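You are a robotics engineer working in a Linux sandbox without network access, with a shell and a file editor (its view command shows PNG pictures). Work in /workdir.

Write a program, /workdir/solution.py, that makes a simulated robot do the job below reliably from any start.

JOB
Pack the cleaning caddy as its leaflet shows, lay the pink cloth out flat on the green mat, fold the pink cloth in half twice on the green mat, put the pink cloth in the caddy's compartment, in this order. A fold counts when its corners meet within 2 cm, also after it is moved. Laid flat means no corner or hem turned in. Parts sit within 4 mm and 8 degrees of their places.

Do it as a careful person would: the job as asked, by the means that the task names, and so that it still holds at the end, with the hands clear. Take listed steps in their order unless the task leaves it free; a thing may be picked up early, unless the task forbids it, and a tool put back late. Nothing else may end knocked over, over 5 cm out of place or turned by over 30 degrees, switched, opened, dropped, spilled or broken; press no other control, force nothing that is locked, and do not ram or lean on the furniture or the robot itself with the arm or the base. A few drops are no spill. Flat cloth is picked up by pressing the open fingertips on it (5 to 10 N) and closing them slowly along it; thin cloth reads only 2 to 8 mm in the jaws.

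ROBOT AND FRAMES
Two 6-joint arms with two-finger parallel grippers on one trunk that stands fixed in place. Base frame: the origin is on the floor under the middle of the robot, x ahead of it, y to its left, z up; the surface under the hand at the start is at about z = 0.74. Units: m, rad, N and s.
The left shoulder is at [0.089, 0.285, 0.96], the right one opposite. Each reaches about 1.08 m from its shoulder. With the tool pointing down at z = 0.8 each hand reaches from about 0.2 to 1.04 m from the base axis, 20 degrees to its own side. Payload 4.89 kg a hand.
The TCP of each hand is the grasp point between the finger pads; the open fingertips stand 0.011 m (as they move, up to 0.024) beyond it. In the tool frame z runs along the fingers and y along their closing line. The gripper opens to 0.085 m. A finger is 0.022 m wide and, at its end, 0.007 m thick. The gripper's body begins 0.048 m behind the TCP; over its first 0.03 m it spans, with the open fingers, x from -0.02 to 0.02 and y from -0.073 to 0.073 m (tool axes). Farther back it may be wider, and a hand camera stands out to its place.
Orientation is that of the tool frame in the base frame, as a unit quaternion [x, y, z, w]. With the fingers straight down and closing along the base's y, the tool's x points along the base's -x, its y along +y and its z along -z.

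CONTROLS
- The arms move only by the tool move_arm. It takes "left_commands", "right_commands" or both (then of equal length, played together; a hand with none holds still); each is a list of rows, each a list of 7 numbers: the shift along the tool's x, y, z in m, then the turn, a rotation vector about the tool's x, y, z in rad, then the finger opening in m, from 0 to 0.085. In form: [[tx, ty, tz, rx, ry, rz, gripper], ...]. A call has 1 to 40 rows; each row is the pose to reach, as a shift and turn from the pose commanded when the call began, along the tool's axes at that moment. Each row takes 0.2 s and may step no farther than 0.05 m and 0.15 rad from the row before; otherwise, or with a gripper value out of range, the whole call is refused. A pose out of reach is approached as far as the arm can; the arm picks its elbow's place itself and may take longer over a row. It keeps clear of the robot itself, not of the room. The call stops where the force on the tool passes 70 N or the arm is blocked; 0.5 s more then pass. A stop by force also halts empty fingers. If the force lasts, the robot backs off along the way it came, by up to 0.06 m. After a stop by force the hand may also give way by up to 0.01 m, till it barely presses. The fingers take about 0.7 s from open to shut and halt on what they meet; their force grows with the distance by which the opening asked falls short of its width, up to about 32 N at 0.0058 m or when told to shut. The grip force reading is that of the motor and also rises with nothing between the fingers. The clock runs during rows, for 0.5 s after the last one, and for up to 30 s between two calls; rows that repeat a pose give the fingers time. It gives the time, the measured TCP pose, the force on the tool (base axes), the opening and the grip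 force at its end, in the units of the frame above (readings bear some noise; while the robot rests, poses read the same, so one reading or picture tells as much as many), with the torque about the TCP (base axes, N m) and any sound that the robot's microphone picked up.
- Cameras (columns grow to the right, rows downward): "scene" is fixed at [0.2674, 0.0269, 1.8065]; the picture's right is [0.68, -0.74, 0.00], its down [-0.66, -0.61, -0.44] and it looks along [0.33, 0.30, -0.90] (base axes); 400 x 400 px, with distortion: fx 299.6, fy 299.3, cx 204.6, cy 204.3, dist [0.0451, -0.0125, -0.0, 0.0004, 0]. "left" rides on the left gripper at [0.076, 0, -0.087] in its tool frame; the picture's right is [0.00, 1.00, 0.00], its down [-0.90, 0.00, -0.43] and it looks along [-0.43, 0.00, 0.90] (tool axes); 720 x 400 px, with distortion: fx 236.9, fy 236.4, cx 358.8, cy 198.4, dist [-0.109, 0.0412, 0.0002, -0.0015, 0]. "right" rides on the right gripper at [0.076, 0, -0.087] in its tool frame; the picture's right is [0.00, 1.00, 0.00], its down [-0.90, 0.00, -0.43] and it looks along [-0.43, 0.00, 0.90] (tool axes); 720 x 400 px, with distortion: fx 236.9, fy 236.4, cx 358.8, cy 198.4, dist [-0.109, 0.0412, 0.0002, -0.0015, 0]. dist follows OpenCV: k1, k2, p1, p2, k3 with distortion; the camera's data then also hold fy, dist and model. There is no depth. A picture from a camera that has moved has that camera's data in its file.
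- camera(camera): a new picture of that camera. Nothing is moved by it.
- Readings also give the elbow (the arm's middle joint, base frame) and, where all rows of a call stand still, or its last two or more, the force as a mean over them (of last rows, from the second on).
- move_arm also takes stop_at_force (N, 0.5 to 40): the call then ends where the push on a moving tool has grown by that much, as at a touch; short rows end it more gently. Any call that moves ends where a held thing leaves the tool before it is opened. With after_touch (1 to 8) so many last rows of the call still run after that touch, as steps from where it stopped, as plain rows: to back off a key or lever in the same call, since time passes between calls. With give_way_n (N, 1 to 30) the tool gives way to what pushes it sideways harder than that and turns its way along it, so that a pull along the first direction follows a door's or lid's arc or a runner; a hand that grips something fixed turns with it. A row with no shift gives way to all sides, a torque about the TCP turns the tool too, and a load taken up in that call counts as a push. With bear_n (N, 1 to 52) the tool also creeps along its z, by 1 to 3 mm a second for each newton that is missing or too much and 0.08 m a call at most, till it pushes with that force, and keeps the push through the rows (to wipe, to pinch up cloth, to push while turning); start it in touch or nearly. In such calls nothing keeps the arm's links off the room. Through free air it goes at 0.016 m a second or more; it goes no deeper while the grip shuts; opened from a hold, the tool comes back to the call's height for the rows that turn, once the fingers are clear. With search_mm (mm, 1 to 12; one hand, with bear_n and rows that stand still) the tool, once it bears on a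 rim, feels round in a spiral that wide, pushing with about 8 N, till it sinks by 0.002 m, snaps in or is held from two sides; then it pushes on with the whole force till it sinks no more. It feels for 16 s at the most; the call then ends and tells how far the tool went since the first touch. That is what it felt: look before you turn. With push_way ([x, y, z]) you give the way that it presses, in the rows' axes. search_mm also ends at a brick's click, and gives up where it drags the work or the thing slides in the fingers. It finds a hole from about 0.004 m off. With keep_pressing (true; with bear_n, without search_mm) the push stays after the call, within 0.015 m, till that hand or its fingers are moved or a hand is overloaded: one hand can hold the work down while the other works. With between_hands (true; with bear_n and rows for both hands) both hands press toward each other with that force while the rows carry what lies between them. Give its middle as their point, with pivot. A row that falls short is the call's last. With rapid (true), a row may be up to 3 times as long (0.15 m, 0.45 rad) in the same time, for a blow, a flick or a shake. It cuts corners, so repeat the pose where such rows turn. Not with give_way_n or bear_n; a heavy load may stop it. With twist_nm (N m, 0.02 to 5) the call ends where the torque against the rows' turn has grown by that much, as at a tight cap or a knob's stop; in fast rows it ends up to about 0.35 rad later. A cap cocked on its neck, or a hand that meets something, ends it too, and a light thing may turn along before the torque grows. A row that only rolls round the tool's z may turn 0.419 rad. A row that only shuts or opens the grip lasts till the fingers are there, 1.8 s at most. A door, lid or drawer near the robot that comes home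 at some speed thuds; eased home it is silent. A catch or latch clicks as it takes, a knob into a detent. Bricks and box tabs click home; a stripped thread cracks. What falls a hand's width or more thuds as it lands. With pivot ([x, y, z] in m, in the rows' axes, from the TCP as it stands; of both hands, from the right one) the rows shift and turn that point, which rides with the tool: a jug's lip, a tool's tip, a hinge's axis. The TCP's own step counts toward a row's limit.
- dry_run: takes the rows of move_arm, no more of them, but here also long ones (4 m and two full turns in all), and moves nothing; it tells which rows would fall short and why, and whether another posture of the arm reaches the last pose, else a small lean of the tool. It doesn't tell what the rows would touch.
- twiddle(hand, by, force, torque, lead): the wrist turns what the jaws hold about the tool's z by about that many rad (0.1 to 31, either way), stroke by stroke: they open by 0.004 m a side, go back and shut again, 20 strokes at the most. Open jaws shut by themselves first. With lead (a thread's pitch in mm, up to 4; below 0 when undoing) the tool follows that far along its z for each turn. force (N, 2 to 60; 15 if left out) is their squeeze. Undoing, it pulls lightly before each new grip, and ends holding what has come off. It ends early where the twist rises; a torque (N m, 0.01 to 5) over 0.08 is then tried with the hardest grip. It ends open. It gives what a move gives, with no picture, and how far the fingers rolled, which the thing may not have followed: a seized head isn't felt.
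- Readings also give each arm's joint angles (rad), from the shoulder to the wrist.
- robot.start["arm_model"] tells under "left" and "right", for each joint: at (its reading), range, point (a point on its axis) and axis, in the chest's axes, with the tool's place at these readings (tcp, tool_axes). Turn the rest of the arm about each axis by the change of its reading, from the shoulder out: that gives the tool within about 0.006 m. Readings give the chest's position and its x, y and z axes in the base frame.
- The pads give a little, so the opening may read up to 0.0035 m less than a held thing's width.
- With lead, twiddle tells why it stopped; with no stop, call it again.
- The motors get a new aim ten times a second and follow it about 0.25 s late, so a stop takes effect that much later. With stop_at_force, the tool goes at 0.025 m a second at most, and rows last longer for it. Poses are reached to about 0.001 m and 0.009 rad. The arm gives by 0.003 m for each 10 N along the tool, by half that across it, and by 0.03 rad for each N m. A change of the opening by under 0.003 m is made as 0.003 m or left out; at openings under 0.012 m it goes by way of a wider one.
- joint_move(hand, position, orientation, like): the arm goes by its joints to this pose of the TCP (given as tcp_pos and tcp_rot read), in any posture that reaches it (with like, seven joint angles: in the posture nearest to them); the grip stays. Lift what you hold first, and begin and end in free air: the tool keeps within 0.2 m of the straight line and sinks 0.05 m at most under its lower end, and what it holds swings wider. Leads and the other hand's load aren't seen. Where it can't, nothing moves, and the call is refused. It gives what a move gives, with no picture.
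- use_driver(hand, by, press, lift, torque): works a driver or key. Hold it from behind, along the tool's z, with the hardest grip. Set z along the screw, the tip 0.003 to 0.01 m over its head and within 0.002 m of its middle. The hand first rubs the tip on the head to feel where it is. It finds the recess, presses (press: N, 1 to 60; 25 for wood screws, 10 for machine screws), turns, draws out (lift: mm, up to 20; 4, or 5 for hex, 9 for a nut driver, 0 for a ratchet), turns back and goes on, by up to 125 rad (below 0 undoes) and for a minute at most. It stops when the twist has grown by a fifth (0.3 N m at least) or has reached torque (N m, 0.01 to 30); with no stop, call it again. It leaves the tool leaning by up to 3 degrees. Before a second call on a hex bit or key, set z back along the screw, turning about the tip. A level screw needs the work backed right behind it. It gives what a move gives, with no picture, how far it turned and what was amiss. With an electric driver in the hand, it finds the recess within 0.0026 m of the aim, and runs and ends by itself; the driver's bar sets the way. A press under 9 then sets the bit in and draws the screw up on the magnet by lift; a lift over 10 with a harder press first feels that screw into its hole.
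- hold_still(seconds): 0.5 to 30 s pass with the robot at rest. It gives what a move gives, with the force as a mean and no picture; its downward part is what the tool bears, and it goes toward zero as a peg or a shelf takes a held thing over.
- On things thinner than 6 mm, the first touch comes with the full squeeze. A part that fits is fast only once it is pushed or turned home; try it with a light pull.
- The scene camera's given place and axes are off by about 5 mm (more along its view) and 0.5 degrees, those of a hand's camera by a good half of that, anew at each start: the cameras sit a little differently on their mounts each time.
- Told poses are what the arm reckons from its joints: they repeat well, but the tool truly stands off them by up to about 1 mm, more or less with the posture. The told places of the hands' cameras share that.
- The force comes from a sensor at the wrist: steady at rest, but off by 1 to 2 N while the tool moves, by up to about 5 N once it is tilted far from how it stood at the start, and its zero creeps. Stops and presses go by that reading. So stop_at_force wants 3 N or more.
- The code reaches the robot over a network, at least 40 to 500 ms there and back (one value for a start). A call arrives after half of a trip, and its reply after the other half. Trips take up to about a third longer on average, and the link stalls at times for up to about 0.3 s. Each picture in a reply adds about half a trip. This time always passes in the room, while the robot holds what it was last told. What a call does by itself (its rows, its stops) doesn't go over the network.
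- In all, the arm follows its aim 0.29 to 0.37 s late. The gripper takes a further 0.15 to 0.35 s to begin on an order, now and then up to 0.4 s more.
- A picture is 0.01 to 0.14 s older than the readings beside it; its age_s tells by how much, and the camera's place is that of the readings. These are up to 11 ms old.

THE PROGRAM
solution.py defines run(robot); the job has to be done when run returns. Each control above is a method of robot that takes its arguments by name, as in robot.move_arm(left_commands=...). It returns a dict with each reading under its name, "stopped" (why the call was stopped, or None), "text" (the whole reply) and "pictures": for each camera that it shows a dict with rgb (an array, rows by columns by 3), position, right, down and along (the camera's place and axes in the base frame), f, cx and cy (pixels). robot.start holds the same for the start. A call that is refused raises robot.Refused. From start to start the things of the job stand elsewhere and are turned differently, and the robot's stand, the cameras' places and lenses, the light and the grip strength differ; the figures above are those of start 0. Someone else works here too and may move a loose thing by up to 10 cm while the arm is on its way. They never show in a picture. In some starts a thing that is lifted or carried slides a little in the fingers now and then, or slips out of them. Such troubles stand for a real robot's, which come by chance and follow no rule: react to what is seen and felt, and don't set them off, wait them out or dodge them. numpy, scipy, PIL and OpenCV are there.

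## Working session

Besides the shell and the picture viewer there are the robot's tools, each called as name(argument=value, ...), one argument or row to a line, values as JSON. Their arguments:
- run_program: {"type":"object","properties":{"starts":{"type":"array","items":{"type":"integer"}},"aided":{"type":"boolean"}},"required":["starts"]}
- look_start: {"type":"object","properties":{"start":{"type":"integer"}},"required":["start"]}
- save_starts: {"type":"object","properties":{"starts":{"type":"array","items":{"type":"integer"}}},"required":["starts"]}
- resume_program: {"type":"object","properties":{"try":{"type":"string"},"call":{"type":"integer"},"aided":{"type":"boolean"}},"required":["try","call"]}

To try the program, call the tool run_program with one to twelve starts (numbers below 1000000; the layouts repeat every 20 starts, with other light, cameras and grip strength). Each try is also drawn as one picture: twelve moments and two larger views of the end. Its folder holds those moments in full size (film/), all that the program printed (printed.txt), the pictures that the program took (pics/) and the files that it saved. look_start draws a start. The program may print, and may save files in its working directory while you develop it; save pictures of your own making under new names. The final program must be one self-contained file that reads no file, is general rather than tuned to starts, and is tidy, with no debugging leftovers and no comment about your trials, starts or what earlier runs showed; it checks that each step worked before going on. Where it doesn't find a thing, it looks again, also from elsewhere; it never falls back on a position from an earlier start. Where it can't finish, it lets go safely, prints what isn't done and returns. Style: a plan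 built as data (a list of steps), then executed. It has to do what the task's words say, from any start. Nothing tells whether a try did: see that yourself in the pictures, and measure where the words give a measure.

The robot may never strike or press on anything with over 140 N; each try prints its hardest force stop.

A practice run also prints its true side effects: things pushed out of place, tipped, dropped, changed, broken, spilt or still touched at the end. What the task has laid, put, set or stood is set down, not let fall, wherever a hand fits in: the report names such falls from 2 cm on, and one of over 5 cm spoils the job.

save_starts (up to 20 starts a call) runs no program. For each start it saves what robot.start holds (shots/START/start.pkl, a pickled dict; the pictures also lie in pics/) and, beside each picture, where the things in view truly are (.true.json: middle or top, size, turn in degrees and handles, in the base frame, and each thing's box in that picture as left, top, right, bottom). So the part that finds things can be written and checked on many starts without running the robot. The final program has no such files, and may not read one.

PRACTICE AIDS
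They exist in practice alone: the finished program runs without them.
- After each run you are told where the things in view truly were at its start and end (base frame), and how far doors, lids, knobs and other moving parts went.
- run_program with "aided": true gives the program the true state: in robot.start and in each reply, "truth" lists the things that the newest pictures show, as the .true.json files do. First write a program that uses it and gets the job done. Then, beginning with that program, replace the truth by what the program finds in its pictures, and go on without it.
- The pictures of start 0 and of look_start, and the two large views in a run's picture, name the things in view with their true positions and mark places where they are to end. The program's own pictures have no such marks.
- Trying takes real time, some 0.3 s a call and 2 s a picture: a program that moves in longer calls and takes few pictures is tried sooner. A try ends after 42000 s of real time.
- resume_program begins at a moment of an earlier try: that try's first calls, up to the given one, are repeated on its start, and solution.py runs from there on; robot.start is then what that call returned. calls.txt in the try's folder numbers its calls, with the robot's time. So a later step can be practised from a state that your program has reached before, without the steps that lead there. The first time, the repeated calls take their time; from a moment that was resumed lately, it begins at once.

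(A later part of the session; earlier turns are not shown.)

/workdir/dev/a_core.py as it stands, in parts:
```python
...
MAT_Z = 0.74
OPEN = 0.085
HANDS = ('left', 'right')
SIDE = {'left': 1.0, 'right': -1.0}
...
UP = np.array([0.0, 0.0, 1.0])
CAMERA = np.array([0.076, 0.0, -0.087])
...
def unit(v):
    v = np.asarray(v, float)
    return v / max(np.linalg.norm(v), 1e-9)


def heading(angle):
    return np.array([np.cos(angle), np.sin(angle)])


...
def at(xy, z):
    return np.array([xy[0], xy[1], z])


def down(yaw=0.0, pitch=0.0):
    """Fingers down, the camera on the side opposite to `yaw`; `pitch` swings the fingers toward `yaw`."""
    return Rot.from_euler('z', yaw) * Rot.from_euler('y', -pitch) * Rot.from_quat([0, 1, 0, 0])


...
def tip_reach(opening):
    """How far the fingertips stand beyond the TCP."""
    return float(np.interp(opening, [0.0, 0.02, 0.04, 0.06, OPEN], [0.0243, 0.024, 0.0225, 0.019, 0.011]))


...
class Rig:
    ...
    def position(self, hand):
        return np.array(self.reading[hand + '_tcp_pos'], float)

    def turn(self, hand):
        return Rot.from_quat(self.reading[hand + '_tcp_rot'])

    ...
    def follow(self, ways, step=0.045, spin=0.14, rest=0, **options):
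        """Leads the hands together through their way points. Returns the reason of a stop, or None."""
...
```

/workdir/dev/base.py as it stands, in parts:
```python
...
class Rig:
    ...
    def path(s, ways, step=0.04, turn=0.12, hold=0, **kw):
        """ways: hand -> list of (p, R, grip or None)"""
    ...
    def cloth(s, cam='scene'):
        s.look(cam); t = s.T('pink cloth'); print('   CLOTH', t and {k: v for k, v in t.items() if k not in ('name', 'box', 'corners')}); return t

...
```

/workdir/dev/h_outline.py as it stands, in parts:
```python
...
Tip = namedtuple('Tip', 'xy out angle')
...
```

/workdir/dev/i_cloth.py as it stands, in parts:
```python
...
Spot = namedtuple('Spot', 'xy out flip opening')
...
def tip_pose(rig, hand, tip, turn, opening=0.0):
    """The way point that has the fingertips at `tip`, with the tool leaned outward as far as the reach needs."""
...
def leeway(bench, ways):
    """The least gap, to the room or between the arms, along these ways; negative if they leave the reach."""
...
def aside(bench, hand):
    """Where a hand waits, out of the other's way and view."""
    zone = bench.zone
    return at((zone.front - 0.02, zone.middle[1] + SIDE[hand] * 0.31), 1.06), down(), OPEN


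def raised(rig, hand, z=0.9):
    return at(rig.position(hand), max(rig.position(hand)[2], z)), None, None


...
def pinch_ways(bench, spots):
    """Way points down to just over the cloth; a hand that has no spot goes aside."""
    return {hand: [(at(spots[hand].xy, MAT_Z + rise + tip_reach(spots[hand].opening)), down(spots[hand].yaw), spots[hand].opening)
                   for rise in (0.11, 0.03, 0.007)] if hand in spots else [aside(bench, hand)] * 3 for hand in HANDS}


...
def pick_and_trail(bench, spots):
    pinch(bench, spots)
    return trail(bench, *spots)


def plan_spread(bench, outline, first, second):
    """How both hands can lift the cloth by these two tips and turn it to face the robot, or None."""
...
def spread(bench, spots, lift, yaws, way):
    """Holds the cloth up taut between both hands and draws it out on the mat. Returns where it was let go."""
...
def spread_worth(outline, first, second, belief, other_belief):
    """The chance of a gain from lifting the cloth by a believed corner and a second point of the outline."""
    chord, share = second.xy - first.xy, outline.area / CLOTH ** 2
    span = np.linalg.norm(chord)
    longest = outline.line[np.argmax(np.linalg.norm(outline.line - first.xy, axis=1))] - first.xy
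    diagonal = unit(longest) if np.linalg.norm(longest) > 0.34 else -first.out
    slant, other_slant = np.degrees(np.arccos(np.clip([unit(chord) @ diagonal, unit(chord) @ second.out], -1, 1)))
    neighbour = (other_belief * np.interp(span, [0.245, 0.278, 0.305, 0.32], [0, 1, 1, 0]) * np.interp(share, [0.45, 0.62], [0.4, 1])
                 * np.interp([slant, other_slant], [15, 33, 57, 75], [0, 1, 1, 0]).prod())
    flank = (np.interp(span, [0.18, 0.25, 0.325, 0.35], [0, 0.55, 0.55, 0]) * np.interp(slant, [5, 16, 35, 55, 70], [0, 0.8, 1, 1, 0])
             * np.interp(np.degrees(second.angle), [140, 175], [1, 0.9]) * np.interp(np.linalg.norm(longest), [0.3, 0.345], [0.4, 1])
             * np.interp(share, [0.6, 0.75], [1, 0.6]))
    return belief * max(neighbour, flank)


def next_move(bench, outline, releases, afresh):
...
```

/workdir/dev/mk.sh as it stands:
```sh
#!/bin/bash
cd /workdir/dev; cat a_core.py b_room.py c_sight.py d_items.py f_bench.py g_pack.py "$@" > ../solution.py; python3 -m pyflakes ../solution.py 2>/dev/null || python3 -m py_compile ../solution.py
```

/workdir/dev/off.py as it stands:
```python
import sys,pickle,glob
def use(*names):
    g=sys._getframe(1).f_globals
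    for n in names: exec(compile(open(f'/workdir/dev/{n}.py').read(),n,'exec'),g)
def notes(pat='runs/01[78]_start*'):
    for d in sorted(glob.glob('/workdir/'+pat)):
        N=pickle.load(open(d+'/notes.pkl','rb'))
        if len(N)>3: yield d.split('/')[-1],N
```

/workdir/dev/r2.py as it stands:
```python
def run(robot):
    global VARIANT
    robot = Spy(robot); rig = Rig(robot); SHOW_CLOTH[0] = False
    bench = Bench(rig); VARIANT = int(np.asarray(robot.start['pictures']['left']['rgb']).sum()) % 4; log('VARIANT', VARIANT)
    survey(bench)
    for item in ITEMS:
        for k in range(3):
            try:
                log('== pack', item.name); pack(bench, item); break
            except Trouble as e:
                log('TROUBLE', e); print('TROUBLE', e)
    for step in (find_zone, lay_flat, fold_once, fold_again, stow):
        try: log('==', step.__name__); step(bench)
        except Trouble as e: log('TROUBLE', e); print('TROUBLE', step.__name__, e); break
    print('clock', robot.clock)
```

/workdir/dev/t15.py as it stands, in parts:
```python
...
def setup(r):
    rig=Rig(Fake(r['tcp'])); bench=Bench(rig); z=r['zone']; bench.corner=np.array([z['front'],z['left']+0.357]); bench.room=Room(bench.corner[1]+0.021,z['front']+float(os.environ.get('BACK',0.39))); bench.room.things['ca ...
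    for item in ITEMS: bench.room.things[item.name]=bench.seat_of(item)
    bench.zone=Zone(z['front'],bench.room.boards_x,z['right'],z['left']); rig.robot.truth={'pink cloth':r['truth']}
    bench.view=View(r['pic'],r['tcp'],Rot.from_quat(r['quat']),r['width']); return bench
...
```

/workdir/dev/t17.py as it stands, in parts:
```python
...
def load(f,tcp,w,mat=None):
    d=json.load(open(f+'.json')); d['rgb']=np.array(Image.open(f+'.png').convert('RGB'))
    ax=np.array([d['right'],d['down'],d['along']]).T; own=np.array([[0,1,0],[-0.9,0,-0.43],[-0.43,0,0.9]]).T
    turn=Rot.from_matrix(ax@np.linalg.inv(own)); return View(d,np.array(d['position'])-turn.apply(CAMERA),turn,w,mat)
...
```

```bash
cd /workdir; python3 - <<'E'
p='/workdir/dev/i_cloth.py'; s=open(p).read()
s=s.replace("return at((zone.front - 0.02, zone.middle[1] + SIDE[hand] * 0.31), 1.06), down(), OPEN","return at((zone.front - 0.04, zone.left + 0.23 if hand == 'left' else zone.right - 0.1), 1.06), down(), OPEN")
s=s.replace("""             * np.interp(share, [0.6, 0.75], [1, 0.6]))
    return""","""             * np.interp(share, [0.6, 0.75], [1, 0.6]))
    if 0.42 < share < 0.55 and slant > 40 and np.linalg.norm(longest) > 0.38:
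        return 0.0
    return""")
open(p,'w').write(s)
E
cat > dev/t20.py <<'E'
import sys; sys.path.insert(0,'/workdir/dev')
exec(open('/workdir/dev/t15.py').read().split("if __name__")[0])
R=pickle.load(open('/workdir/runs/021_start211/cloth.pkl','rb')); r=R[7]
OUT=[]
log=lambda *a: OUT.append(a[1] if 'lanes' in a[0] else a[0][-6:]) if ('lanes' in a[0] or 'leeway' in a[0]) else None
record=lambda *a: None
for ox,oy in ((-0.1,-0.05),(-0.1,0.1),(0.1,-0.05),(0.1,0.1),(0,0)):
    r['zone']=dict(front=0.457+ox,left=0.27+oy,right=-0.19+oy); OUT.clear()
    for hand in HANDS:
        for flip in (0,np.pi):
            b=setup(r); sp={hand:Spot(b.zone.middle,heading(flip),flip,0.04)}; pick_and_trail(b,sp)
            rig=b.rig; turn=down(); tcp=at(b.zone.middle+[-0.07,0],MAT_Z+0.46)-turn.apply(CAMERA); way=tip_pose(rig,'left',tcp+turn.apply(UP)*tip_reach(OPEN),turn,OPEN)
            waiting = way[0] + [-0.05, max(0.0, rig.position('right')[1] + 0.3 - way[0][1]), 0]
            OUT.append('see %.3f'%leeway(b,{'left': [raised(rig, 'left'), (waiting, *way[1:]), way],'right': [raised(rig, 'right'), aside(b, 'right'), aside(b, 'right')]}))
    for w in (1,-1):
        b=setup(r); m=b.zone.middle
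        class O: middle=m
        ts=[Tip(m+[w*0.147,s*0.147],unit([w,s]),np.pi/2) for s in (1,-1)]
        p=plan_spread(b,O,*ts)
        if p: spread(b,*p)
        else: OUT.append('none')
    print(ox,oy,[np.round(x,3).tolist() if isinstance(x,list) else x for x in OUT])
E
BACK=0.37 python3 dev/t20.py; BACK=0.41 python3 dev/t20.py
```

```text
-0.1 -0.05 [[1.004, 1.003], 'see 0.053', [1.003, 1.004], 'see 0.106', [1.004, 1.003], 'see 0.028', [1.003, 1.004], 'see -0.070', '0.0204', '0.0208']
-0.1 0.1 [[1.004, 1.003], 'see 0.053', [1.003, 1.004], 'see 0.133', [1.004, 1.003], 'see 0.053', [1.003, 1.004], 'see -0.026', '0.0204', '0.0208']
0.1 -0.05 [[1.004, 1.003], 'see 0.081', [1.003, 1.004], 'see 0.125', [0.98, 0.978], 'see -0.019', [0.978, 0.98], 'see -0.096', '0.0204', '0.0208']
0.1 0.1 [[1.004, 1.003], 'see 0.068', [1.003, 1.004], 'see 0.133', [1.004, 1.003], 'see 0.026', [1.003, 1.004], 'see -0.046', 'none', '0.0208']
0 0 [[1.004, 1.003], 'see -1.000', [1.003, 1.004], 'see 0.133', [1.004, 1.003], 'see 0.017', [1.003, 1.004], 'see -0.073', '0.0204', '0.0208']
-0.1 -0.05 [[1.004, 1.003], 'see 0.055', [1.003, 1.004], 'see 0.106', [1.004, 1.003], 'see 0.028', [1.003, 1.004], 'see -0.070', '0.0204', '0.0208']
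-0.1 0.1 [[1.004, 1.003], 'see 0.055', [1.003, 1.004], 'see 0.133', [1.004, 1.003], 'see 0.055', [1.003, 1.004], 'see -0.026', '0.0204', '0.0208']
0.1 -0.05 [[1.004, -0.002], 'see 0.092', [1.003, -0.001], 'see 0.092', [0.98, 0.978], 'see -1.000', [0.978, 0.98], 'see -0.096', '0.0193', '0.0208']
0.1 0.1 [[1.004, 1.003], 'see 0.072', [1.003, 1.004], 'see 0.133', [1.004, 1.003], 'see 0.026', [1.003, 1.004], 'see -0.046', 'none', '0.0208']
0 0 [[1.004, 1.003], 'see 0.068', [1.003, 1.004], 'see 0.133', [1.004, 1.003], 'see 0.017', [1.003, 1.004], 'see -0.073', '0.0204', '0.0208']
```

```bash
cd /workdir; python3 - <<'E'
p='/workdir/dev/i_cloth.py'; s=open(p).read()
s=s.replace("""        waiting = way[0] + [-0.05, max(0.0, rig.position('right')[1] + 0.3 - way[0][1]), 0]
        rig.follow({'left': [raised(rig, 'left'), (waiting, *way[1:]), way],
                    'right': [raised(rig, 'right'), aside(bench, 'right'), aside(bench, 'right')]})
""","""        waiting = raised(rig, 'left') if rig.position('right')[1] > zone.middle[1] - 0.06 else way
        rig.follow({'left': [raised(rig, 'left'), waiting, way], 'right': [raised(rig, 'right')] + [aside(bench, 'right')] * 2})
""")
s=s.replace("at((zone.front - 0.04, zone.left + 0.23 if hand == 'left' else zone.right - 0.1), 1.06)","at((min(zone.front - 0.04, 0.42), zone.left + 0.22 if hand == 'left' else zone.right - 0.1), 1.06)")
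s=s.replace("""    return {hand: [(at(spots[hand].xy, MAT_Z + rise + tip_reach(spots[hand].opening)), down(spots[hand].yaw), spots[hand].opening)
                   for rise in (0.11, 0.03, 0.007)] if hand in spots else [aside(bench, hand)] * 3 for hand in HANDS}""",
"""    ways = {hand: [aside(bench, hand)] * 3 for hand in HANDS}
    for hand, spot in spots.items():
        ways[hand] = [(at(spot.xy - [back, 0], MAT_Z + rise + tip_reach(spot.opening)), down(spot.yaw), spot.opening)
                      for back, rise in ((0.03, 0.1), (0, 0.04), (0, 0.007))]
    return ways""")
open(p,'w').write(s)
p='/workdir/dev/t20.py'; s=open(p).read()
s=s.replace("waiting = way[0] + [-0.05, max(0.0, rig.position('right')[1] + 0.3 - way[0][1]), 0]","waiting = raised(rig, 'left') if rig.position('right')[1] > b.zone.middle[1] - 0.06 else way").replace("(waiting, *way[1:])","waiting").replace("[w*0.147,s*0.147]","[w*0.14,s*0.147]")
open(p,'w').write(s)
E
BACK=0.37 python3 dev/t20.py; BACK=0.41 python3 dev/t20.py
```

```text
-0.1 -0.05 [[1.004, 1.003], 'see 0.053', [1.003, 1.004], 'see 0.107', [1.004, 1.003], 'see 0.032', [1.003, 1.004], 'see 0.032', '0.0204', '0.0208']
-0.1 0.1 [[1.004, 1.003], 'see 0.053', [1.003, 1.004], 'see 0.133', [1.004, 1.003], 'see 0.053', [1.003, 1.004], 'see 0.080', '0.0204', '0.0208']
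0.1 -0.05 [[1.004, 1.003], 'see 0.081', [1.003, 1.004], 'see 0.125', [1.001, 1.0], 'see 0.002', [1.0, 1.001], 'see 0.002', '0.0204', '0.0208']
0.1 0.1 [[1.004, 1.003], 'see 0.068', [1.003, 1.004], 'see 0.133', [1.004, 1.003], 'see 0.059', [1.003, 1.004], 'see 0.059', '0.0176', '0.0208']
0 0 [[1.004, 1.003], 'see -1.000', [1.003, 1.004], 'see 0.133', [1.004, 1.003], 'see 0.023', [1.003, 1.004], 'see 0.023', '0.0204', '0.0208']
-0.1 -0.05 [[1.004, 1.003], 'see 0.055', [1.003, 1.004], 'see 0.107', [1.004, 1.003], 'see 0.032', [1.003, 1.004], 'see 0.032', '0.0204', '0.0208']
-0.1 0.1 [[1.004, 1.003], 'see 0.055', [1.003, 1.004], 'see 0.133', [1.004, 1.003], 'see 0.055', [1.003, 1.004], 'see 0.080', '0.0204', '0.0208']
0.1 -0.05 [[1.004, -0.002], 'see 0.092', [1.003, -0.001], 'see -1.000', [1.001, 1.0], 'see -1.000', [1.0, 1.001], 'see 0.002', '0.0193', '0.0208']
0.1 0.1 [[1.004, 1.003], 'see 0.072', [1.003, 1.004], 'see 0.133', [1.004, 1.003], 'see 0.059', [1.003, 1.004], 'see 0.059', '0.0143', '0.0208']
0 0 [[1.004, 1.003], 'see 0.068', [1.003, 1.004], 'see 0.133', [1.004, 1.003], 'see 0.023', [1.003, 1.004], 'see 0.023', '0.0204', '0.0208']
```

```bash
cd /workdir; dev/mk.sh h_outline.py i_cloth.py j_fold.py z_debug.py r2.py
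```

```text
(no output)
```

run_program(
  starts=[212,213,214,215,216,217,218,219,220,221,222,228],
  aided=true,
)

```text
start 212: the program ran to its end; ended at 555 s after 225 calls; force stops 0; side effects: none; picture: runs/022_start212/film.png
truly, at the start (base frame, m): alcohol bottle middle [0.464, 0.338, 0.789], turned -45.0 degrees; contact cleaner can middle [0.614, 0.293, 0.792], turned 23.0 degrees; swab tube middle [0.448, 0.543, 0.785], turned -53.0 degrees; flux pen middle [0.433, 0.489, 0.799], turned -90.0 degrees; grease pot middle [0.416, 0.421, 0.765], turned -124.0 degrees; solder tube middle [0.394, 0.667, 0.783], turned 67.0 degrees; pink cloth middle [0.577, 0.136, 0.763], its own corners [[0.558, 0.097, 0.741], [0.498, 0.178, 0.756], [0.532, 0.123, 0.792], [0.704, 0.09, 0.742]], 22% lying open; green mat top [0.698, 0.088, 0.74], turned 90.0 degrees; caddy's compartment top [0.61, 0.473, 0.745], turned 90.0 degrees; menu key middle [0.673, -0.115, 0.747], turned -90.0 degrees; direction key middle [0.613, -0.165, 0.747], turned -90.0 degrees; menu key middle [0.673, -0.165, 0.747], turned -90.0 degrees; direction contact pad middle [0.423, -0.15, 0.75], turned -90.0 degrees; front shell middle [0.513, -0.215, 0.752], turned -90.0 degrees; cleaning caddy middle [0.61, 0.535, 0.755], turned -90.0 degrees; button contact pad middle [0.423, -0.225, 0.75], turned -90.0 degrees
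truly, at the end (base frame, m): alcohol bottle middle [0.676, 0.665, 0.794], turned -45.0 degrees; contact cleaner can middle [0.676, 0.607, 0.797], turned 22.0 degrees; swab tube middle [0.611, 0.665, 0.79], turned -53.0 degrees; flux pen middle [0.61, 0.606, 0.804], turned -90.0 degrees; grease pot middle [0.545, 0.665, 0.77], turned -154.0 degrees; solder tube middle [0.543, 0.607, 0.788], turned 67.0 degrees; pink cloth middle [0.611, 0.474, 0.752], its own corners [[0.682, 0.416, 0.746], [0.66, 0.402, 0.747], [0.694, 0.412, 0.746], [0.689, 0.406, 0.746]], 26% lying open; green mat top [0.698, 0.088, 0.74], turned 90.0 degrees; caddy's compartment top [0.61, 0.473, 0.745], turned 90.0 degrees; cleaning caddy middle [0.61, 0.535, 0.755], turned -90.0 degrees; leaflet middle [0.868, 0.5, 0.873], turned -98.0 degrees; button contact pad middle [0.423, -0.225, 0.75], turned -90.0 degrees; direction contact pad middle [0.423, -0.15, 0.75], turned -90.0 degrees; menu contact pad middle [0.423, -0.295, 0.75], turned -90.0 degrees; front shell middle [0.513, -0.215, 0.752], turned -90.0 degrees; pad circuit board middle [0.423, -0.43, 0.753], turned -90.0 degrees
clock 554.4

start 213: the program ran to its end; ended at 588 s after 229 calls; force stops 0; side effects: none; picture: runs/022_start213/film.png
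truly, at the start (base frame, m): alcohol bottle middle [0.498, 0.172, 0.789], turned 67.0 degrees; contact cleaner can middle [0.449, 0.504, 0.792], turned -34.0 degrees; swab tube middle [0.456, 0.308, 0.785], turned 156.0 degrees; flux pen middle [0.483, 0.389, 0.799], turned -90.0 degrees; grease pot middle [0.516, 0.241, 0.765], turned -167.0 degrees; solder tube middle [0.499, 0.592, 0.783], turned -147.0 degrees; pink cloth middle [0.6, 0.055, 0.758], its own corners [[0.595, 0.001, 0.741], [0.531, 0.076, 0.758], [0.538, 0.02, 0.767], [0.747, 0.058, 0.743]], 24% lying open; green mat top [0.748, -0.012, 0.74], turned 90.0 degrees; caddy's compartment top [0.66, 0.373, 0.745], turned 90.0 degrees; cleaning caddy middle [0.66, 0.435, 0.755], turned -90.0 degrees; direction contact pad middle [0.473, -0.25, 0.75], turned -90.0 degrees; menu key middle [0.723, -0.215, 0.747], turned -90.0 degrees; direction key middle [0.663, -0.265, 0.747], turned -90.0 degrees; front shell middle [0.563, -0.315, 0.752], turned -90.0 degrees; leaflet middle [0.913, 0.385, 0.873], turned -86.0 degrees; menu key middle [0.723, -0.265, 0.747], turned -90.0 degrees
truly, at the end (base frame, m): alcohol bottle middle [0.727, 0.566, 0.794], turned 67.0 degrees; contact cleaner can middle [0.726, 0.508, 0.797], turned -35.0 degrees; swab tube middle [0.66, 0.566, 0.79], turned 156.0 degrees; flux pen middle [0.66, 0.507, 0.804], turned -90.0 degrees; grease pot middle [0.595, 0.565, 0.77], turned -168.0 degrees; solder tube middle [0.595, 0.508, 0.788], turned -147.0 degrees; pink cloth middle [0.631, 0.021, 0.743], its own corners [[0.777, 0.162, 0.746], [0.486, 0.165, 0.743], [0.49, -0.131, 0.745], [0.771, -0.117, 0.75]], 95% lying open; green mat top [0.748, -0.012, 0.74], turned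 90.0 degrees; caddy's compartment top [0.66, 0.373, 0.745], turned 90.0 degrees; menu key middle [0.723, -0.215, 0.747], turned -90.0 degrees; menu key middle [0.723, -0.265, 0.747], turned -90.0 degrees; direction key middle [0.663, -0.265, 0.747], turned -90.0 degrees; leaflet middle [0.913, 0.385, 0.873], turned -86.0 degrees; front shell middle [0.563, -0.315, 0.752], turned -90.0 degrees; direction contact pad middle [0.473, -0.25, 0.75], turned -90.0 degrees; leaflet middle [0.897, -0.415, 0.873], turned -90.0 degrees
TROUBLE lay_flat the cloth does not come to lie flat
clock 588.0

start 214: the program ran to its end; ended at 615 s after 227 calls; force stops 0; side effects: none; picture: runs/022_start214/film.png
truly, at the start (base frame, m): alcohol bottle middle [0.412, 0.552, 0.789], turned 103.0 degrees; contact cleaner can middle [0.381, 0.339, 0.792], turned 46.0 degrees; swab tube middle [0.448, 0.399, 0.785], turned -54.0 degrees; flux pen middle [0.433, 0.489, 0.799], turned -90.0 degrees; grease pot middle [0.406, 0.65, 0.765], turned -48.0 degrees; solder tube middle [0.467, 0.685, 0.783], turned -115.0 degrees; pink cloth middle [0.66, 0.128, 0.759], its own corners [[0.642, 0.098, 0.741], [0.584, 0.138, 0.771], [0.593, 0.129, 0.77], [0.778, 0.08, 0.741]], 24% lying open; green mat top [0.698, 0.088, 0.74], turned 90.0 degrees; caddy's compartment top [0.61, 0.473, 0.745], turned 90.0 degrees; cleaning caddy middle [0.61, 0.535, 0.755], turned -90.0 degrees; direction contact pad middle [0.423, -0.15, 0.75], turned -90.0 degrees; menu key middle [0.673, -0.115, 0.747], turned -90.0 degrees; direction key middle [0.613, -0.165, 0.747], turned -90.0 degrees; front shell middle [0.513, -0.215, 0.752], turned -90.0 degrees
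truly, at the end (base frame, m): alcohol bottle middle [0.677, 0.665, 0.794], turned -157.0 degrees; contact cleaner can middle [0.677, 0.608, 0.797], turned 45.0 degrees; swab tube middle [0.61, 0.665, 0.79], turned -53.0 degrees; flux pen middle [0.61, 0.608, 0.804], turned -90.0 degrees; grease pot middle [0.543, 0.666, 0.77], turned -59.0 degrees; solder tube middle [0.544, 0.607, 0.788], turned -116.0 degrees; pink cloth middle [0.593, 0.139, 0.743], its own corners [[0.691, 0.273, 0.741], [0.72, 0.02, 0.741], [0.439, 0.002, 0.744], [0.501, 0.259, 0.741]], 84% lying open; green mat top [0.698, 0.088, 0.74], turned 90.0 degrees; caddy's compartment top [0.611, 0.474, 0.745], turned 90.0 degrees; menu key middle [0.673, -0.115, 0.747], turned -90.0 degrees; menu key middle [0.673, -0.165, 0.747], turned -90.0 degrees; direction key middle [0.613, -0.165, 0.747], turned -90.0 degrees; leaflet middle [0.872, 0.469, 0.873], turned -96.0 degrees; front shell middle [0.513, -0.215, 0.752], turned -90.0 degrees; direction contact pad middle [0.423, -0.15, 0.75], turned -90.0 degrees; leaflet middle [0.847, -0.315, 0.873], turned -90.0 degrees
TROUBLE lay_flat the cloth does not come to lie flat
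clock 614.4

start 215: the program ran to its end; ended at 620 s after 235 calls; force stops 0; side effects: none; picture: runs/022_start215/film.png
truly, at the start (base frame, m): alcohol bottle middle [0.533, 0.404, 0.789], turned -107.0 degrees; contact cleaner can middle [0.67, 0.143, 0.792], turned -36.0 degrees; swab tube middle [0.49, 0.501, 0.785], turned -173.0 degrees; flux pen middle [0.533, 0.339, 0.799], turned -90.0 degrees; grease pot middle [0.554, 0.236, 0.765], turned -174.0 degrees; solder tube middle [0.551, 0.066, 0.783], turned -163.0 degrees; pink cloth middle [0.74, -0.042, 0.758], its own corners [[0.708, -0.084, 0.741], [0.679, -0.009, 0.766], [0.704, -0.073, 0.785], [0.832, -0.131, 0.741]], 24% lying open; green mat top [0.798, -0.062, 0.74], turned 90.0 degrees; caddy's compartment top [0.71, 0.323, 0.745], turned 90.0 degrees; direction contact pad middle [0.523, -0.3, 0.75], turned -90.0 degrees; direction key middle [0.713, -0.315, 0.747], turned -90.0 degrees; front shell middle [0.613, -0.365, 0.752], turned -90.0 degrees; menu key middle [0.773, -0.265, 0.747], turned -90.0 degrees; button contact pad middle [0.523, -0.375, 0.75], turned -90.0 degrees; cleaning caddy middle [0.71, 0.385, 0.755], turned -90.0 degrees; menu key middle [0.773, -0.315, 0.747], turned -90.0 degrees
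truly, at the end (base frame, m): alcohol bottle middle [0.777, 0.515, 0.794], turned -157.0 degrees; contact cleaner can middle [0.776, 0.457, 0.797], turned -35.0 degrees; swab tube middle [0.71, 0.515, 0.79], turned -173.0 degrees; flux pen middle [0.71, 0.457, 0.804], turned -90.0 degrees; grease pot middle [0.645, 0.515, 0.77], turned -174.0 degrees; solder tube middle [0.645, 0.457, 0.788], turned -163.0 degrees; pink cloth middle [0.634, 0.093, 0.751], its own corners [[0.747, -0.022, 0.741], [0.598, 0.013, 0.748], [0.489, 0.246, 0.748], [0.617, 0.011, 0.745]], 46% lying open; green mat top [0.798, -0.062, 0.74], turned 90.0 degrees; caddy's compartment top [0.71, 0.323, 0.745], turned 90.0 degrees; cleaning caddy middle [0.71, 0.385, 0.755], turned -90.0 degrees; button contact pad middle [0.523, -0.375, 0.75], turned -90.0 degrees; direction contact pad middle [0.523, -0.3, 0.75], turned -90.0 degrees; menu contact pad middle [0.523, -0.445, 0.75], turned -90.0 degrees; front shell middle [0.613, -0.365, 0.752], turned -90.0 degrees; pad circuit board middle [0.523, -0.58, 0.753], turned -90.0 degrees; back shell middle [0.613, -0.57, 0.748], turned -90.0 degrees
TROUBLE lay_flat the cloth does not come to lie flat
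clock 619.9

start 216: the program ran to its end; ended at 597 s after 236 calls; force stops 0; side effects: none; picture: runs/022_start216/film.png
truly, at the start (base frame, m): alcohol bottle middle [0.589, 0.635, 0.789], turned -89.0 degrees; contact cleaner can middle [0.599, 0.328, 0.792], turned -8.0 degrees; swab tube middle [0.548, 0.551, 0.785], turned -55.0 degrees; flux pen middle [0.583, 0.439, 0.799], turned -90.0 degrees; grease pot middle [0.568, 0.231, 0.765], turned -76.0 degrees; solder tube middle [0.605, 0.528, 0.783], turned -90.0 degrees; pink cloth middle [0.804, 0.134, 0.758], its own corners [[0.777, 0.094, 0.741], [0.73, 0.143, 0.758], [0.716, 0.134, 0.759], [0.937, 0.07, 0.748]], 24% lying open; green mat top [0.848, 0.038, 0.74], turned 90.0 degrees; caddy's compartment top [0.76, 0.423, 0.745], turned 90.0 degrees; direction contact pad middle [0.573, -0.2, 0.75], turned -90.0 degrees; button contact pad middle [0.573, -0.275, 0.75], turned -90.0 degrees; front shell middle [0.663, -0.265, 0.752], turned -90.0 degrees; cleaning caddy middle [0.76, 0.485, 0.755], turned -90.0 degrees; direction key middle [0.763, -0.215, 0.747], turned -90.0 degrees; menu key middle [0.823, -0.165, 0.747], turned -90.0 degrees; menu contact pad middle [0.573, -0.345, 0.75], turned -90.0 degrees
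truly, at the end (base frame, m): alcohol bottle middle [0.826, 0.614, 0.794], turned -122.0 degrees; contact cleaner can middle [0.825, 0.556, 0.797], turned -8.0 degrees; swab tube middle [0.76, 0.614, 0.79], turned -55.0 degrees; flux pen middle [0.76, 0.556, 0.804], turned -89.0 degrees; grease pot middle [0.693, 0.615, 0.77], turned -77.0 degrees; solder tube middle [0.562, 0.49, 0.751], turned -48.0 degrees; pink cloth middle [0.739, 0.074, 0.749], its own corners [[0.847, -0.114, 0.744], [0.726, 0.097, 0.742], [0.685, 0.244, 0.745], [0.693, 0.073, 0.741]], 39% lying open; green mat top [0.848, 0.038, 0.74], turned 90.0 degrees; caddy's compartment top [0.76, 0.422, 0.745], turned 90.0 degrees; menu key middle [0.823, -0.165, 0.747], turned -90.0 degrees; menu key middle [0.823, -0.215, 0.747], turned -90.0 degrees; direction key middle [0.763, -0.215, 0.747], turned -90.0 degrees; front shell middle [0.663, -0.265, 0.752], turned -90.0 degrees; direction contact pad middle [0.573, -0.2, 0.75], turned -90.0 degrees; leaflet middle [0.997, -0.365, 0.873], turned -90.0 degrees; button contact pad middle [0.573, -0.275, 0.75], turned -90.0 degrees
TROUBLE the solder tube has slipped from the fingers
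TROUBLE the solder tube is not to be seen
TROUBLE the solder tube is not to be seen
TROUBLE lay_flat the cloth does not come to lie flat
clock 596.6

start 217: the program ran to its end; ended at 665 s after 241 calls; force stops 0; side effects: none; picture: runs/022_start217/film.png
truly, at the start (base frame, m): alcohol bottle middle [0.514, 0.523, 0.789], turned 158.0 degrees; contact cleaner can middle [0.659, 0.212, 0.792], turned -179.0 degrees; swab tube middle [0.486, 0.6, 0.785], turned -145.0 degrees; flux pen middle [0.483, 0.389, 0.799], turned -90.0 degrees; grease pot middle [0.492, 0.449, 0.765], turned -7.0 degrees; solder tube middle [0.451, 0.533, 0.783], turned 69.0 degrees; pink cloth middle [0.628, 0.013, 0.761], its own corners [[0.616, -0.022, 0.741], [0.543, 0.026, 0.757], [0.552, 0.04, 0.769], [0.78, 0.011, 0.741]], 25% lying open; green mat top [0.748, -0.012, 0.74], turned 90.0 degrees; caddy's compartment top [0.66, 0.373, 0.745], turned 90.0 degrees; cleaning caddy middle [0.66, 0.435, 0.755], turned -90.0 degrees; direction contact pad middle [0.473, -0.25, 0.75], turned -90.0 degrees; menu key middle [0.723, -0.215, 0.747], turned -90.0 degrees; direction key middle [0.663, -0.265, 0.747], turned -90.0 degrees; menu key middle [0.723, -0.265, 0.747], turned -90.0 degrees; front shell middle [0.563, -0.315, 0.752], turned -90.0 degrees; button contact pad middle [0.473, -0.325, 0.75], turned -90.0 degrees
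truly, at the end (base frame, m): alcohol bottle middle [0.727, 0.565, 0.794], turned 137.0 degrees; contact cleaner can middle [0.727, 0.506, 0.797], turned -179.0 degrees; swab tube middle [0.66, 0.566, 0.79], turned -155.0 degrees; flux pen middle [0.661, 0.506, 0.804], turned -90.0 degrees; grease pot middle [0.595, 0.565, 0.77], turned -7.0 degrees; solder tube middle [0.595, 0.507, 0.788], turned 70.0 degrees; pink cloth middle [0.624, 0.014, 0.743], its own corners [[0.753, 0.168, 0.741], [0.479, 0.144, 0.753], [0.49, -0.142, 0.746], [0.768, -0.118, 0.741]], 92% lying open; green mat top [0.748, -0.012, 0.74], turned 90.0 degrees; caddy's compartment top [0.66, 0.373, 0.745], turned 90.0 degrees; menu key middle [0.723, -0.215, 0.747], turned -90.0 degrees; menu key middle [0.723, -0.265, 0.747], turned -90.0 degrees; direction key middle [0.663, -0.265, 0.747], turned -90.0 degrees; leaflet middle [0.896, 0.355, 0.873], turned -94.0 degrees; front shell middle [0.563, -0.315, 0.752], turned -90.0 degrees; direction contact pad middle [0.473, -0.25, 0.75], turned -90.0 degrees; cleaning caddy middle [0.66, 0.435, 0.755], turned -90.0 degrees
TROUBLE lay_flat the cloth does not come to lie flat
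clock 664.6

start 218: the program ran to its end; ended at 573 s after 213 calls; force stops 0; side effects: none; picture: runs/022_start218/film.png
truly, at the start (base frame, m): alcohol bottle middle [0.407, 0.268, 0.789], turned -39.0 degrees; contact cleaner can middle [0.435, 0.159, 0.792], turned 141.0 degrees; swab tube middle [0.451, 0.531, 0.785], turned -117.0 degrees; flux pen middle [0.433, 0.439, 0.799], turned -90.0 degrees; grease pot middle [0.437, 0.378, 0.765], turned 177.0 degrees; solder tube middle [0.381, 0.502, 0.783], turned -14.0 degrees; pink cloth middle [0.612, 0.047, 0.757], its own corners [[0.595, 0.021, 0.741], [0.534, 0.067, 0.762], [0.523, 0.062, 0.765], [0.763, 0.0, 0.751]], 26% lying open; green mat top [0.698, 0.038, 0.74], turned 90.0 degrees; caddy's compartment top [0.61, 0.423, 0.745], turned 90.0 degrees; cleaning caddy middle [0.61, 0.485, 0.755], turned -90.0 degrees; menu key middle [0.673, -0.165, 0.747], turned -90.0 degrees; direction key middle [0.613, -0.215, 0.747], turned -90.0 degrees; leaflet middle [0.892, 0.339, 0.873], turned -93.0 degrees; direction contact pad middle [0.423, -0.2, 0.75], turned -90.0 degrees; menu key middle [0.673, -0.215, 0.747], turned -90.0 degrees; front shell middle [0.513, -0.265, 0.752], turned -90.0 degrees
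truly, at the end (base frame, m): alcohol bottle middle [0.676, 0.615, 0.794], turned -39.0 degrees; contact cleaner can middle [0.675, 0.557, 0.797], turned 141.0 degrees; swab tube middle [0.611, 0.615, 0.79], turned -117.0 degrees; flux pen middle [0.61, 0.558, 0.804], turned -90.0 degrees; grease pot middle [0.545, 0.615, 0.77], turned 177.0 degrees; solder tube middle [0.544, 0.557, 0.788], turned -14.0 degrees; pink cloth middle [0.518, 0.089, 0.745], its own corners [[0.659, 0.186, 0.748], [0.402, 0.21, 0.751], [0.374, -0.045, 0.747], [0.64, -0.007, 0.741]], 80% lying open; green mat top [0.698, 0.038, 0.74], turned 90.0 degrees; caddy's compartment top [0.61, 0.423, 0.745], turned 90.0 degrees; direction contact pad middle [0.423, -0.2, 0.75], turned -90.0 degrees; button contact pad middle [0.423, -0.275, 0.75], turned -90.0 degrees; front shell middle [0.513, -0.265, 0.752], turned -90.0 degrees; direction key middle [0.613, -0.215, 0.747], turned -90.0 degrees; menu key middle [0.673, -0.165, 0.747], turned -90.0 degrees; menu contact pad middle [0.423, -0.345, 0.75], turned -90.0 degrees; menu key middle [0.673, -0.215, 0.747], turned -90.0 degrees
TROUBLE lay_flat the cloth does not come to lie flat
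clock 572.7

start 219: the program ran to its end; ended at 568 s after 227 calls; force stops 0; side effects: none; picture: runs/022_start219/film.png
truly, at the start (base frame, m): alcohol bottle middle [0.504, 0.42, 0.789], turned -70.0 degrees; contact cleaner can middle [0.488, 0.181, 0.792], turned -43.0 degrees; swab tube middle [0.46, 0.535, 0.785], turned 162.0 degrees; flux pen middle [0.483, 0.339, 0.799], turned -90.0 degrees; grease pot middle [0.463, 0.277, 0.765], turned -107.0 degrees; solder tube middle [0.44, 0.449, 0.783], turned -91.0 degrees; pink cloth middle [0.655, -0.044, 0.758], its own corners [[0.617, -0.074, 0.741], [0.6, 0.005, 0.75], [0.568, -0.04, 0.752], [0.794, -0.105, 0.753]], 25% lying open; green mat top [0.748, -0.062, 0.74], turned 90.0 degrees; caddy's compartment top [0.66, 0.323, 0.745], turned 90.0 degrees; menu key middle [0.723, -0.265, 0.747], turned -90.0 degrees; direction key middle [0.663, -0.315, 0.747], turned -90.0 degrees; menu key middle [0.723, -0.315, 0.747], turned -90.0 degrees; direction contact pad middle [0.473, -0.3, 0.75], turned -90.0 degrees; front shell middle [0.563, -0.365, 0.752], turned -90.0 degrees; cleaning caddy middle [0.66, 0.385, 0.755], turned -90.0 degrees; button contact pad middle [0.473, -0.375, 0.75], turned -90.0 degrees
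truly, at the end (base frame, m): alcohol bottle middle [0.725, 0.515, 0.794], turned -151.0 degrees; contact cleaner can middle [0.725, 0.456, 0.797], turned -43.0 degrees; swab tube middle [0.659, 0.515, 0.79], turned 152.0 degrees; flux pen middle [0.659, 0.457, 0.804], turned -90.0 degrees; grease pot middle [0.593, 0.515, 0.77], turned -106.0 degrees; solder tube middle [0.593, 0.457, 0.788], turned -91.0 degrees; pink cloth middle [0.647, 0.334, 0.752], its own corners [[0.739, 0.284, 0.75], [0.721, 0.283, 0.752], [0.689, 0.252, 0.748], [0.723, 0.268, 0.749]], 28% lying open; green mat top [0.748, -0.062, 0.74], turned 90.0 degrees; caddy's compartment top [0.659, 0.323, 0.745], turned 90.0 degrees; leaflet middle [0.886, 0.23, 0.873], turned -91.0 degrees; cleaning caddy middle [0.659, 0.385, 0.755], turned -90.0 degrees; button contact pad middle [0.473, -0.375, 0.75], turned -90.0 degrees; direction contact pad middle [0.473, -0.3, 0.75], turned -90.0 degrees; menu contact pad middle [0.473, -0.445, 0.75], turned -90.0 degrees; front shell middle [0.563, -0.365, 0.752], turned -90.0 degrees; pad circuit board middle [0.473, -0.58, 0.753], turned -90.0 degrees
TROUBLE stow the fold is not neat
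clock 567.5

start 220: the program ran to its end; ended at 541 s after 212 calls; force stops 0; side effects: none; picture: runs/022_start220/film.png
truly, at the start (base frame, m): alcohol bottle middle [0.468, 0.598, 0.789], turned -179.0 degrees; contact cleaner can middle [0.588, 0.187, 0.792], turned 20.0 degrees; swab tube middle [0.496, 0.525, 0.785], turned 4.0 degrees; flux pen middle [0.533, 0.389, 0.799], turned -90.0 degrees; grease pot middle [0.545, 0.267, 0.765], turned 113.0 degrees; solder tube middle [0.561, 0.494, 0.783], turned -114.0 degrees; pink cloth middle [0.78, 0.014, 0.76], its own corners [[0.758, -0.008, 0.741], [0.719, 0.051, 0.759], [0.707, 0.01, 0.761], [0.876, -0.089, 0.741]], 24% lying open; green mat top [0.798, -0.012, 0.74], turned 90.0 degrees; caddy's compartment top [0.71, 0.373, 0.745], turned 90.0 degrees; menu key middle [0.773, -0.215, 0.747], turned -90.0 degrees; direction key middle [0.713, -0.265, 0.747], turned -90.0 degrees; direction contact pad middle [0.523, -0.25, 0.75], turned -90.0 degrees; menu key middle [0.773, -0.265, 0.747], turned -90.0 degrees; front shell middle [0.613, -0.315, 0.752], turned -90.0 degrees; button contact pad middle [0.523, -0.325, 0.75], turned -90.0 degrees; menu contact pad middle [0.523, -0.395, 0.75], turned -90.0 degrees
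truly, at the end (base frame, m): alcohol bottle middle [0.777, 0.565, 0.794], turned -179.0 degrees; contact cleaner can middle [0.776, 0.508, 0.797], turned 21.0 degrees; swab tube middle [0.709, 0.565, 0.79], turned 5.0 degrees; flux pen middle [0.71, 0.506, 0.804], turned -90.0 degrees; grease pot middle [0.645, 0.564, 0.77], turned 114.0 degrees; solder tube middle [0.645, 0.508, 0.788], turned -115.0 degrees; pink cloth middle [0.734, 0.053, 0.745], its own corners [[0.797, -0.131, 0.741], [0.585, -0.041, 0.754], [0.665, 0.239, 0.75], [0.724, 0.102, 0.744]], 71% lying open; green mat top [0.798, -0.012, 0.74], turned 90.0 degrees; caddy's compartment top [0.71, 0.373, 0.745], turned 90.0 degrees; menu key middle [0.773, -0.215, 0.747], turned -90.0 degrees; menu key middle [0.773, -0.265, 0.747], turned -90.0 degrees; direction key middle [0.713, -0.265, 0.747], turned -90.0 degrees; leaflet middle [0.958, 0.343, 0.873], turned -90.0 degrees; front shell middle [0.613, -0.315, 0.752], turned -90.0 degrees; direction contact pad middle [0.523, -0.25, 0.75], turned -90.0 degrees; cleaning caddy middle [0.71, 0.435, 0.755], turned -90.0 degrees
TROUBLE lay_flat the cloth does not come to lie flat
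clock 541.1

start 221: the program ran to its end; ended at 675 s after 237 calls; force stops 0; side effects: none; picture: runs/022_start221/film.png
truly, at the start (base frame, m): alcohol bottle middle [0.556, 0.574, 0.789], turned -53.0 degrees; contact cleaner can middle [0.526, 0.287, 0.792], turned 127.0 degrees; swab tube middle [0.489, 0.531, 0.785], turned -112.0 degrees; flux pen middle [0.533, 0.389, 0.799], turned -90.0 degrees; grease pot middle [0.519, 0.069, 0.765], turned -143.0 degrees; solder tube middle [0.729, 0.187, 0.783], turned 54.0 degrees; pink cloth middle [0.771, -0.018, 0.759], its own corners [[0.732, -0.047, 0.741], [0.704, 0.018, 0.761], [0.694, -0.006, 0.764], [0.894, -0.104, 0.754]], 24% lying open; green mat top [0.798, -0.012, 0.74], turned 90.0 degrees; caddy's compartment top [0.71, 0.373, 0.745], turned 90.0 degrees; direction contact pad middle [0.523, -0.25, 0.75], turned -90.0 degrees; button contact pad middle [0.523, -0.325, 0.75], turned -90.0 degrees; front shell middle [0.613, -0.315, 0.752], turned -90.0 degrees; direction key middle [0.713, -0.265, 0.747], turned -90.0 degrees; cleaning caddy middle [0.71, 0.435, 0.755], turned -90.0 degrees; menu key middle [0.773, -0.215, 0.747], turned -90.0 degrees; menu key middle [0.773, -0.265, 0.747], turned -90.0 degrees
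truly, at the end (base frame, m): alcohol bottle middle [0.776, 0.566, 0.794], turned -54.0 degrees; contact cleaner can middle [0.776, 0.508, 0.797], turned 127.0 degrees; swab tube middle [0.709, 0.566, 0.79], turned -111.0 degrees; flux pen middle [0.709, 0.507, 0.804], turned -90.0 degrees; grease pot middle [0.643, 0.566, 0.77], turned -142.0 degrees; solder tube middle [0.644, 0.508, 0.788], turned 54.0 degrees; pink cloth middle [0.642, 0.135, 0.747], its own corners [[0.741, -0.041, 0.746], [0.626, 0.085, 0.741], [0.499, 0.296, 0.759], [0.687, 0.097, 0.747]], 44% lying open; green mat top [0.798, -0.012, 0.74], turned 90.0 degrees; caddy's compartment top [0.71, 0.373, 0.745], turned 90.0 degrees; cleaning caddy middle [0.71, 0.435, 0.755], turned -90.0 degrees; button contact pad middle [0.523, -0.325, 0.75], turned -90.0 degrees; direction contact pad middle [0.523, -0.25, 0.75], turned -90.0 degrees; menu contact pad middle [0.523, -0.395, 0.75], turned -90.0 degrees; front shell middle [0.613, -0.315, 0.752], turned -90.0 degrees; pad circuit board middle [0.523, -0.53, 0.753], turned -90.0 degrees; back shell middle [0.613, -0.52, 0.748], turned -90.0 degrees
TROUBLE lay_flat the cloth does not come to lie flat
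clock 675.0

start 222: the program ran to its end; ended at 828 s after 353 calls; force stops 0; side effects: none; picture: runs/022_start222/film.png
truly, at the start (base frame, m): alcohol bottle middle [0.548, 0.44, 0.789], turned -34.0 degrees; contact cleaner can middle [0.542, 0.143, 0.792], turned -163.0 degrees; swab tube middle [0.501, 0.555, 0.785], turned -142.0 degrees; flux pen middle [0.533, 0.389, 0.799], turned -90.0 degrees; grease pot middle [0.53, 0.285, 0.765], turned -97.0 degrees; solder tube middle [0.477, 0.499, 0.783], turned 143.0 degrees; pink cloth middle [0.769, 0.061, 0.759], its own corners [[0.75, 0.043, 0.741], [0.699, 0.087, 0.757], [0.684, 0.059, 0.756], [0.891, -0.023, 0.742]], 24% lying open; green mat top [0.798, -0.012, 0.74], turned 90.0 degrees; caddy's compartment top [0.71, 0.373, 0.745], turned 90.0 degrees; direction contact pad middle [0.523, -0.25, 0.75], turned -90.0 degrees; cleaning caddy middle [0.71, 0.435, 0.755], turned -90.0 degrees; menu key middle [0.773, -0.215, 0.747], turned -90.0 degrees; direction key middle [0.713, -0.265, 0.747], turned -90.0 degrees; menu key middle [0.773, -0.265, 0.747], turned -90.0 degrees; front shell middle [0.613, -0.315, 0.752], turned -90.0 degrees; button contact pad middle [0.523, -0.325, 0.75], turned -90.0 degrees
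truly, at the end (base frame, m): alcohol bottle middle [0.776, 0.566, 0.794], turned -86.0 degrees; contact cleaner can middle [0.651, 0.428, 0.776], turned -95.0 degrees; swab tube middle [0.709, 0.566, 0.79], turned -141.0 degrees; flux pen middle [0.71, 0.507, 0.804], turned -90.0 degrees; grease pot middle [0.563, 0.347, 0.762], turned 151.0 degrees; solder tube middle [0.643, 0.508, 0.788], turned 145.0 degrees; pink cloth middle [0.608, 0.029, 0.745], its own corners [[0.488, 0.173, 0.743], [0.474, -0.108, 0.743], [0.703, -0.117, 0.741], [0.653, 0.115, 0.743]], 74% lying open; green mat top [0.798, -0.012, 0.74], turned 90.0 degrees; caddy's compartment top [0.71, 0.373, 0.745], turned 90.0 degrees; direction contact pad middle [0.523, -0.25, 0.75], turned -90.0 degrees; button contact pad middle [0.523, -0.325, 0.75], turned -90.0 degrees; front shell middle [0.613, -0.315, 0.752], turned -90.0 degrees; direction key middle [0.713, -0.265, 0.747], turned -90.0 degrees; menu key middle [0.773, -0.215, 0.747], turned -90.0 degrees; menu contact pad middle [0.523, -0.395, 0.75], turned -90.0 degrees; menu key middle [0.773, -0.265, 0.747], turned -90.0 degrees
TROUBLE stopped in row 15 (left hand): the held thing left the tool; the commanded pose is now the measured one
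TROUBLE could not get the fingers round the contact cleaner can
TROUBLE could not get the fingers round the contact cleaner can
TROUBLE the grease pot has slipped from the fingers
TROUBLE the fingers have missed the grease pot
TROUBLE the fingers have missed the grease pot
TROUBLE lay_flat the cloth does not come to lie flat
clock 827.6

start 228: the program ran to its end; ended at 620 s after 224 calls; force stops 0; side effects: none; picture: runs/022_start228/film.png
truly, at the start (base frame, m): alcohol bottle middle [0.616, 0.551, 0.789], turned -111.0 degrees; contact cleaner can middle [0.58, 0.486, 0.792], turned -77.0 degrees; swab tube middle [0.553, 0.601, 0.785], turned 54.0 degrees; flux pen middle [0.583, 0.439, 0.799], turned -90.0 degrees; grease pot middle [0.593, 0.316, 0.765], turned 77.0 degrees; solder tube middle [0.572, 0.384, 0.783], turned -136.0 degrees; pink cloth middle [0.782, 0.136, 0.761], its own corners [[0.77, 0.103, 0.741], [0.706, 0.165, 0.767], [0.747, 0.081, 0.788], [0.889, 0.092, 0.743]], 22% lying open; green mat top [0.848, 0.038, 0.74], turned 90.0 degrees; caddy's compartment top [0.76, 0.423, 0.745], turned 90.0 degrees; direction contact pad middle [0.573, -0.2, 0.75], turned -90.0 degrees; cleaning caddy middle [0.76, 0.485, 0.755], turned -90.0 degrees; button contact pad middle [0.573, -0.275, 0.75], turned -90.0 degrees; front shell middle [0.663, -0.265, 0.752], turned -90.0 degrees; direction key middle [0.763, -0.215, 0.747], turned -90.0 degrees
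truly, at the end (base frame, m): alcohol bottle middle [0.826, 0.615, 0.794], turned 169.0 degrees; contact cleaner can middle [0.826, 0.558, 0.797], turned -77.0 degrees; swab tube middle [0.759, 0.615, 0.79], turned 54.0 degrees; flux pen middle [0.76, 0.557, 0.804], turned -90.0 degrees; grease pot middle [0.693, 0.616, 0.77], turned 77.0 degrees; solder tube middle [0.694, 0.557, 0.788], turned -136.0 degrees; pink cloth middle [0.72, 0.097, 0.745], its own corners [[0.848, -0.055, 0.741], [0.86, 0.206, 0.741], [0.624, 0.149, 0.741], [0.572, -0.017, 0.741]], 77% lying open; green mat top [0.848, 0.038, 0.74], turned 90.0 degrees; caddy's compartment top [0.76, 0.423, 0.745], turned 90.0 degrees; menu key middle [0.823, -0.165, 0.747], turned -90.0 degrees; menu key middle [0.823, -0.215, 0.747], turned -90.0 degrees; direction key middle [0.763, -0.215, 0.747], turned -90.0 degrees; leaflet middle [0.982, 0.441, 0.873], turned -90.0 degrees; front shell middle [0.663, -0.265, 0.752], turned -90.0 degrees; direction contact pad middle [0.573, -0.2, 0.75], turned -90.0 degrees; cleaning caddy middle [0.76, 0.485, 0.755], turned -90.0 degrees
TROUBLE lay_flat the cloth does not come to lie flat
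clock 620.2
```

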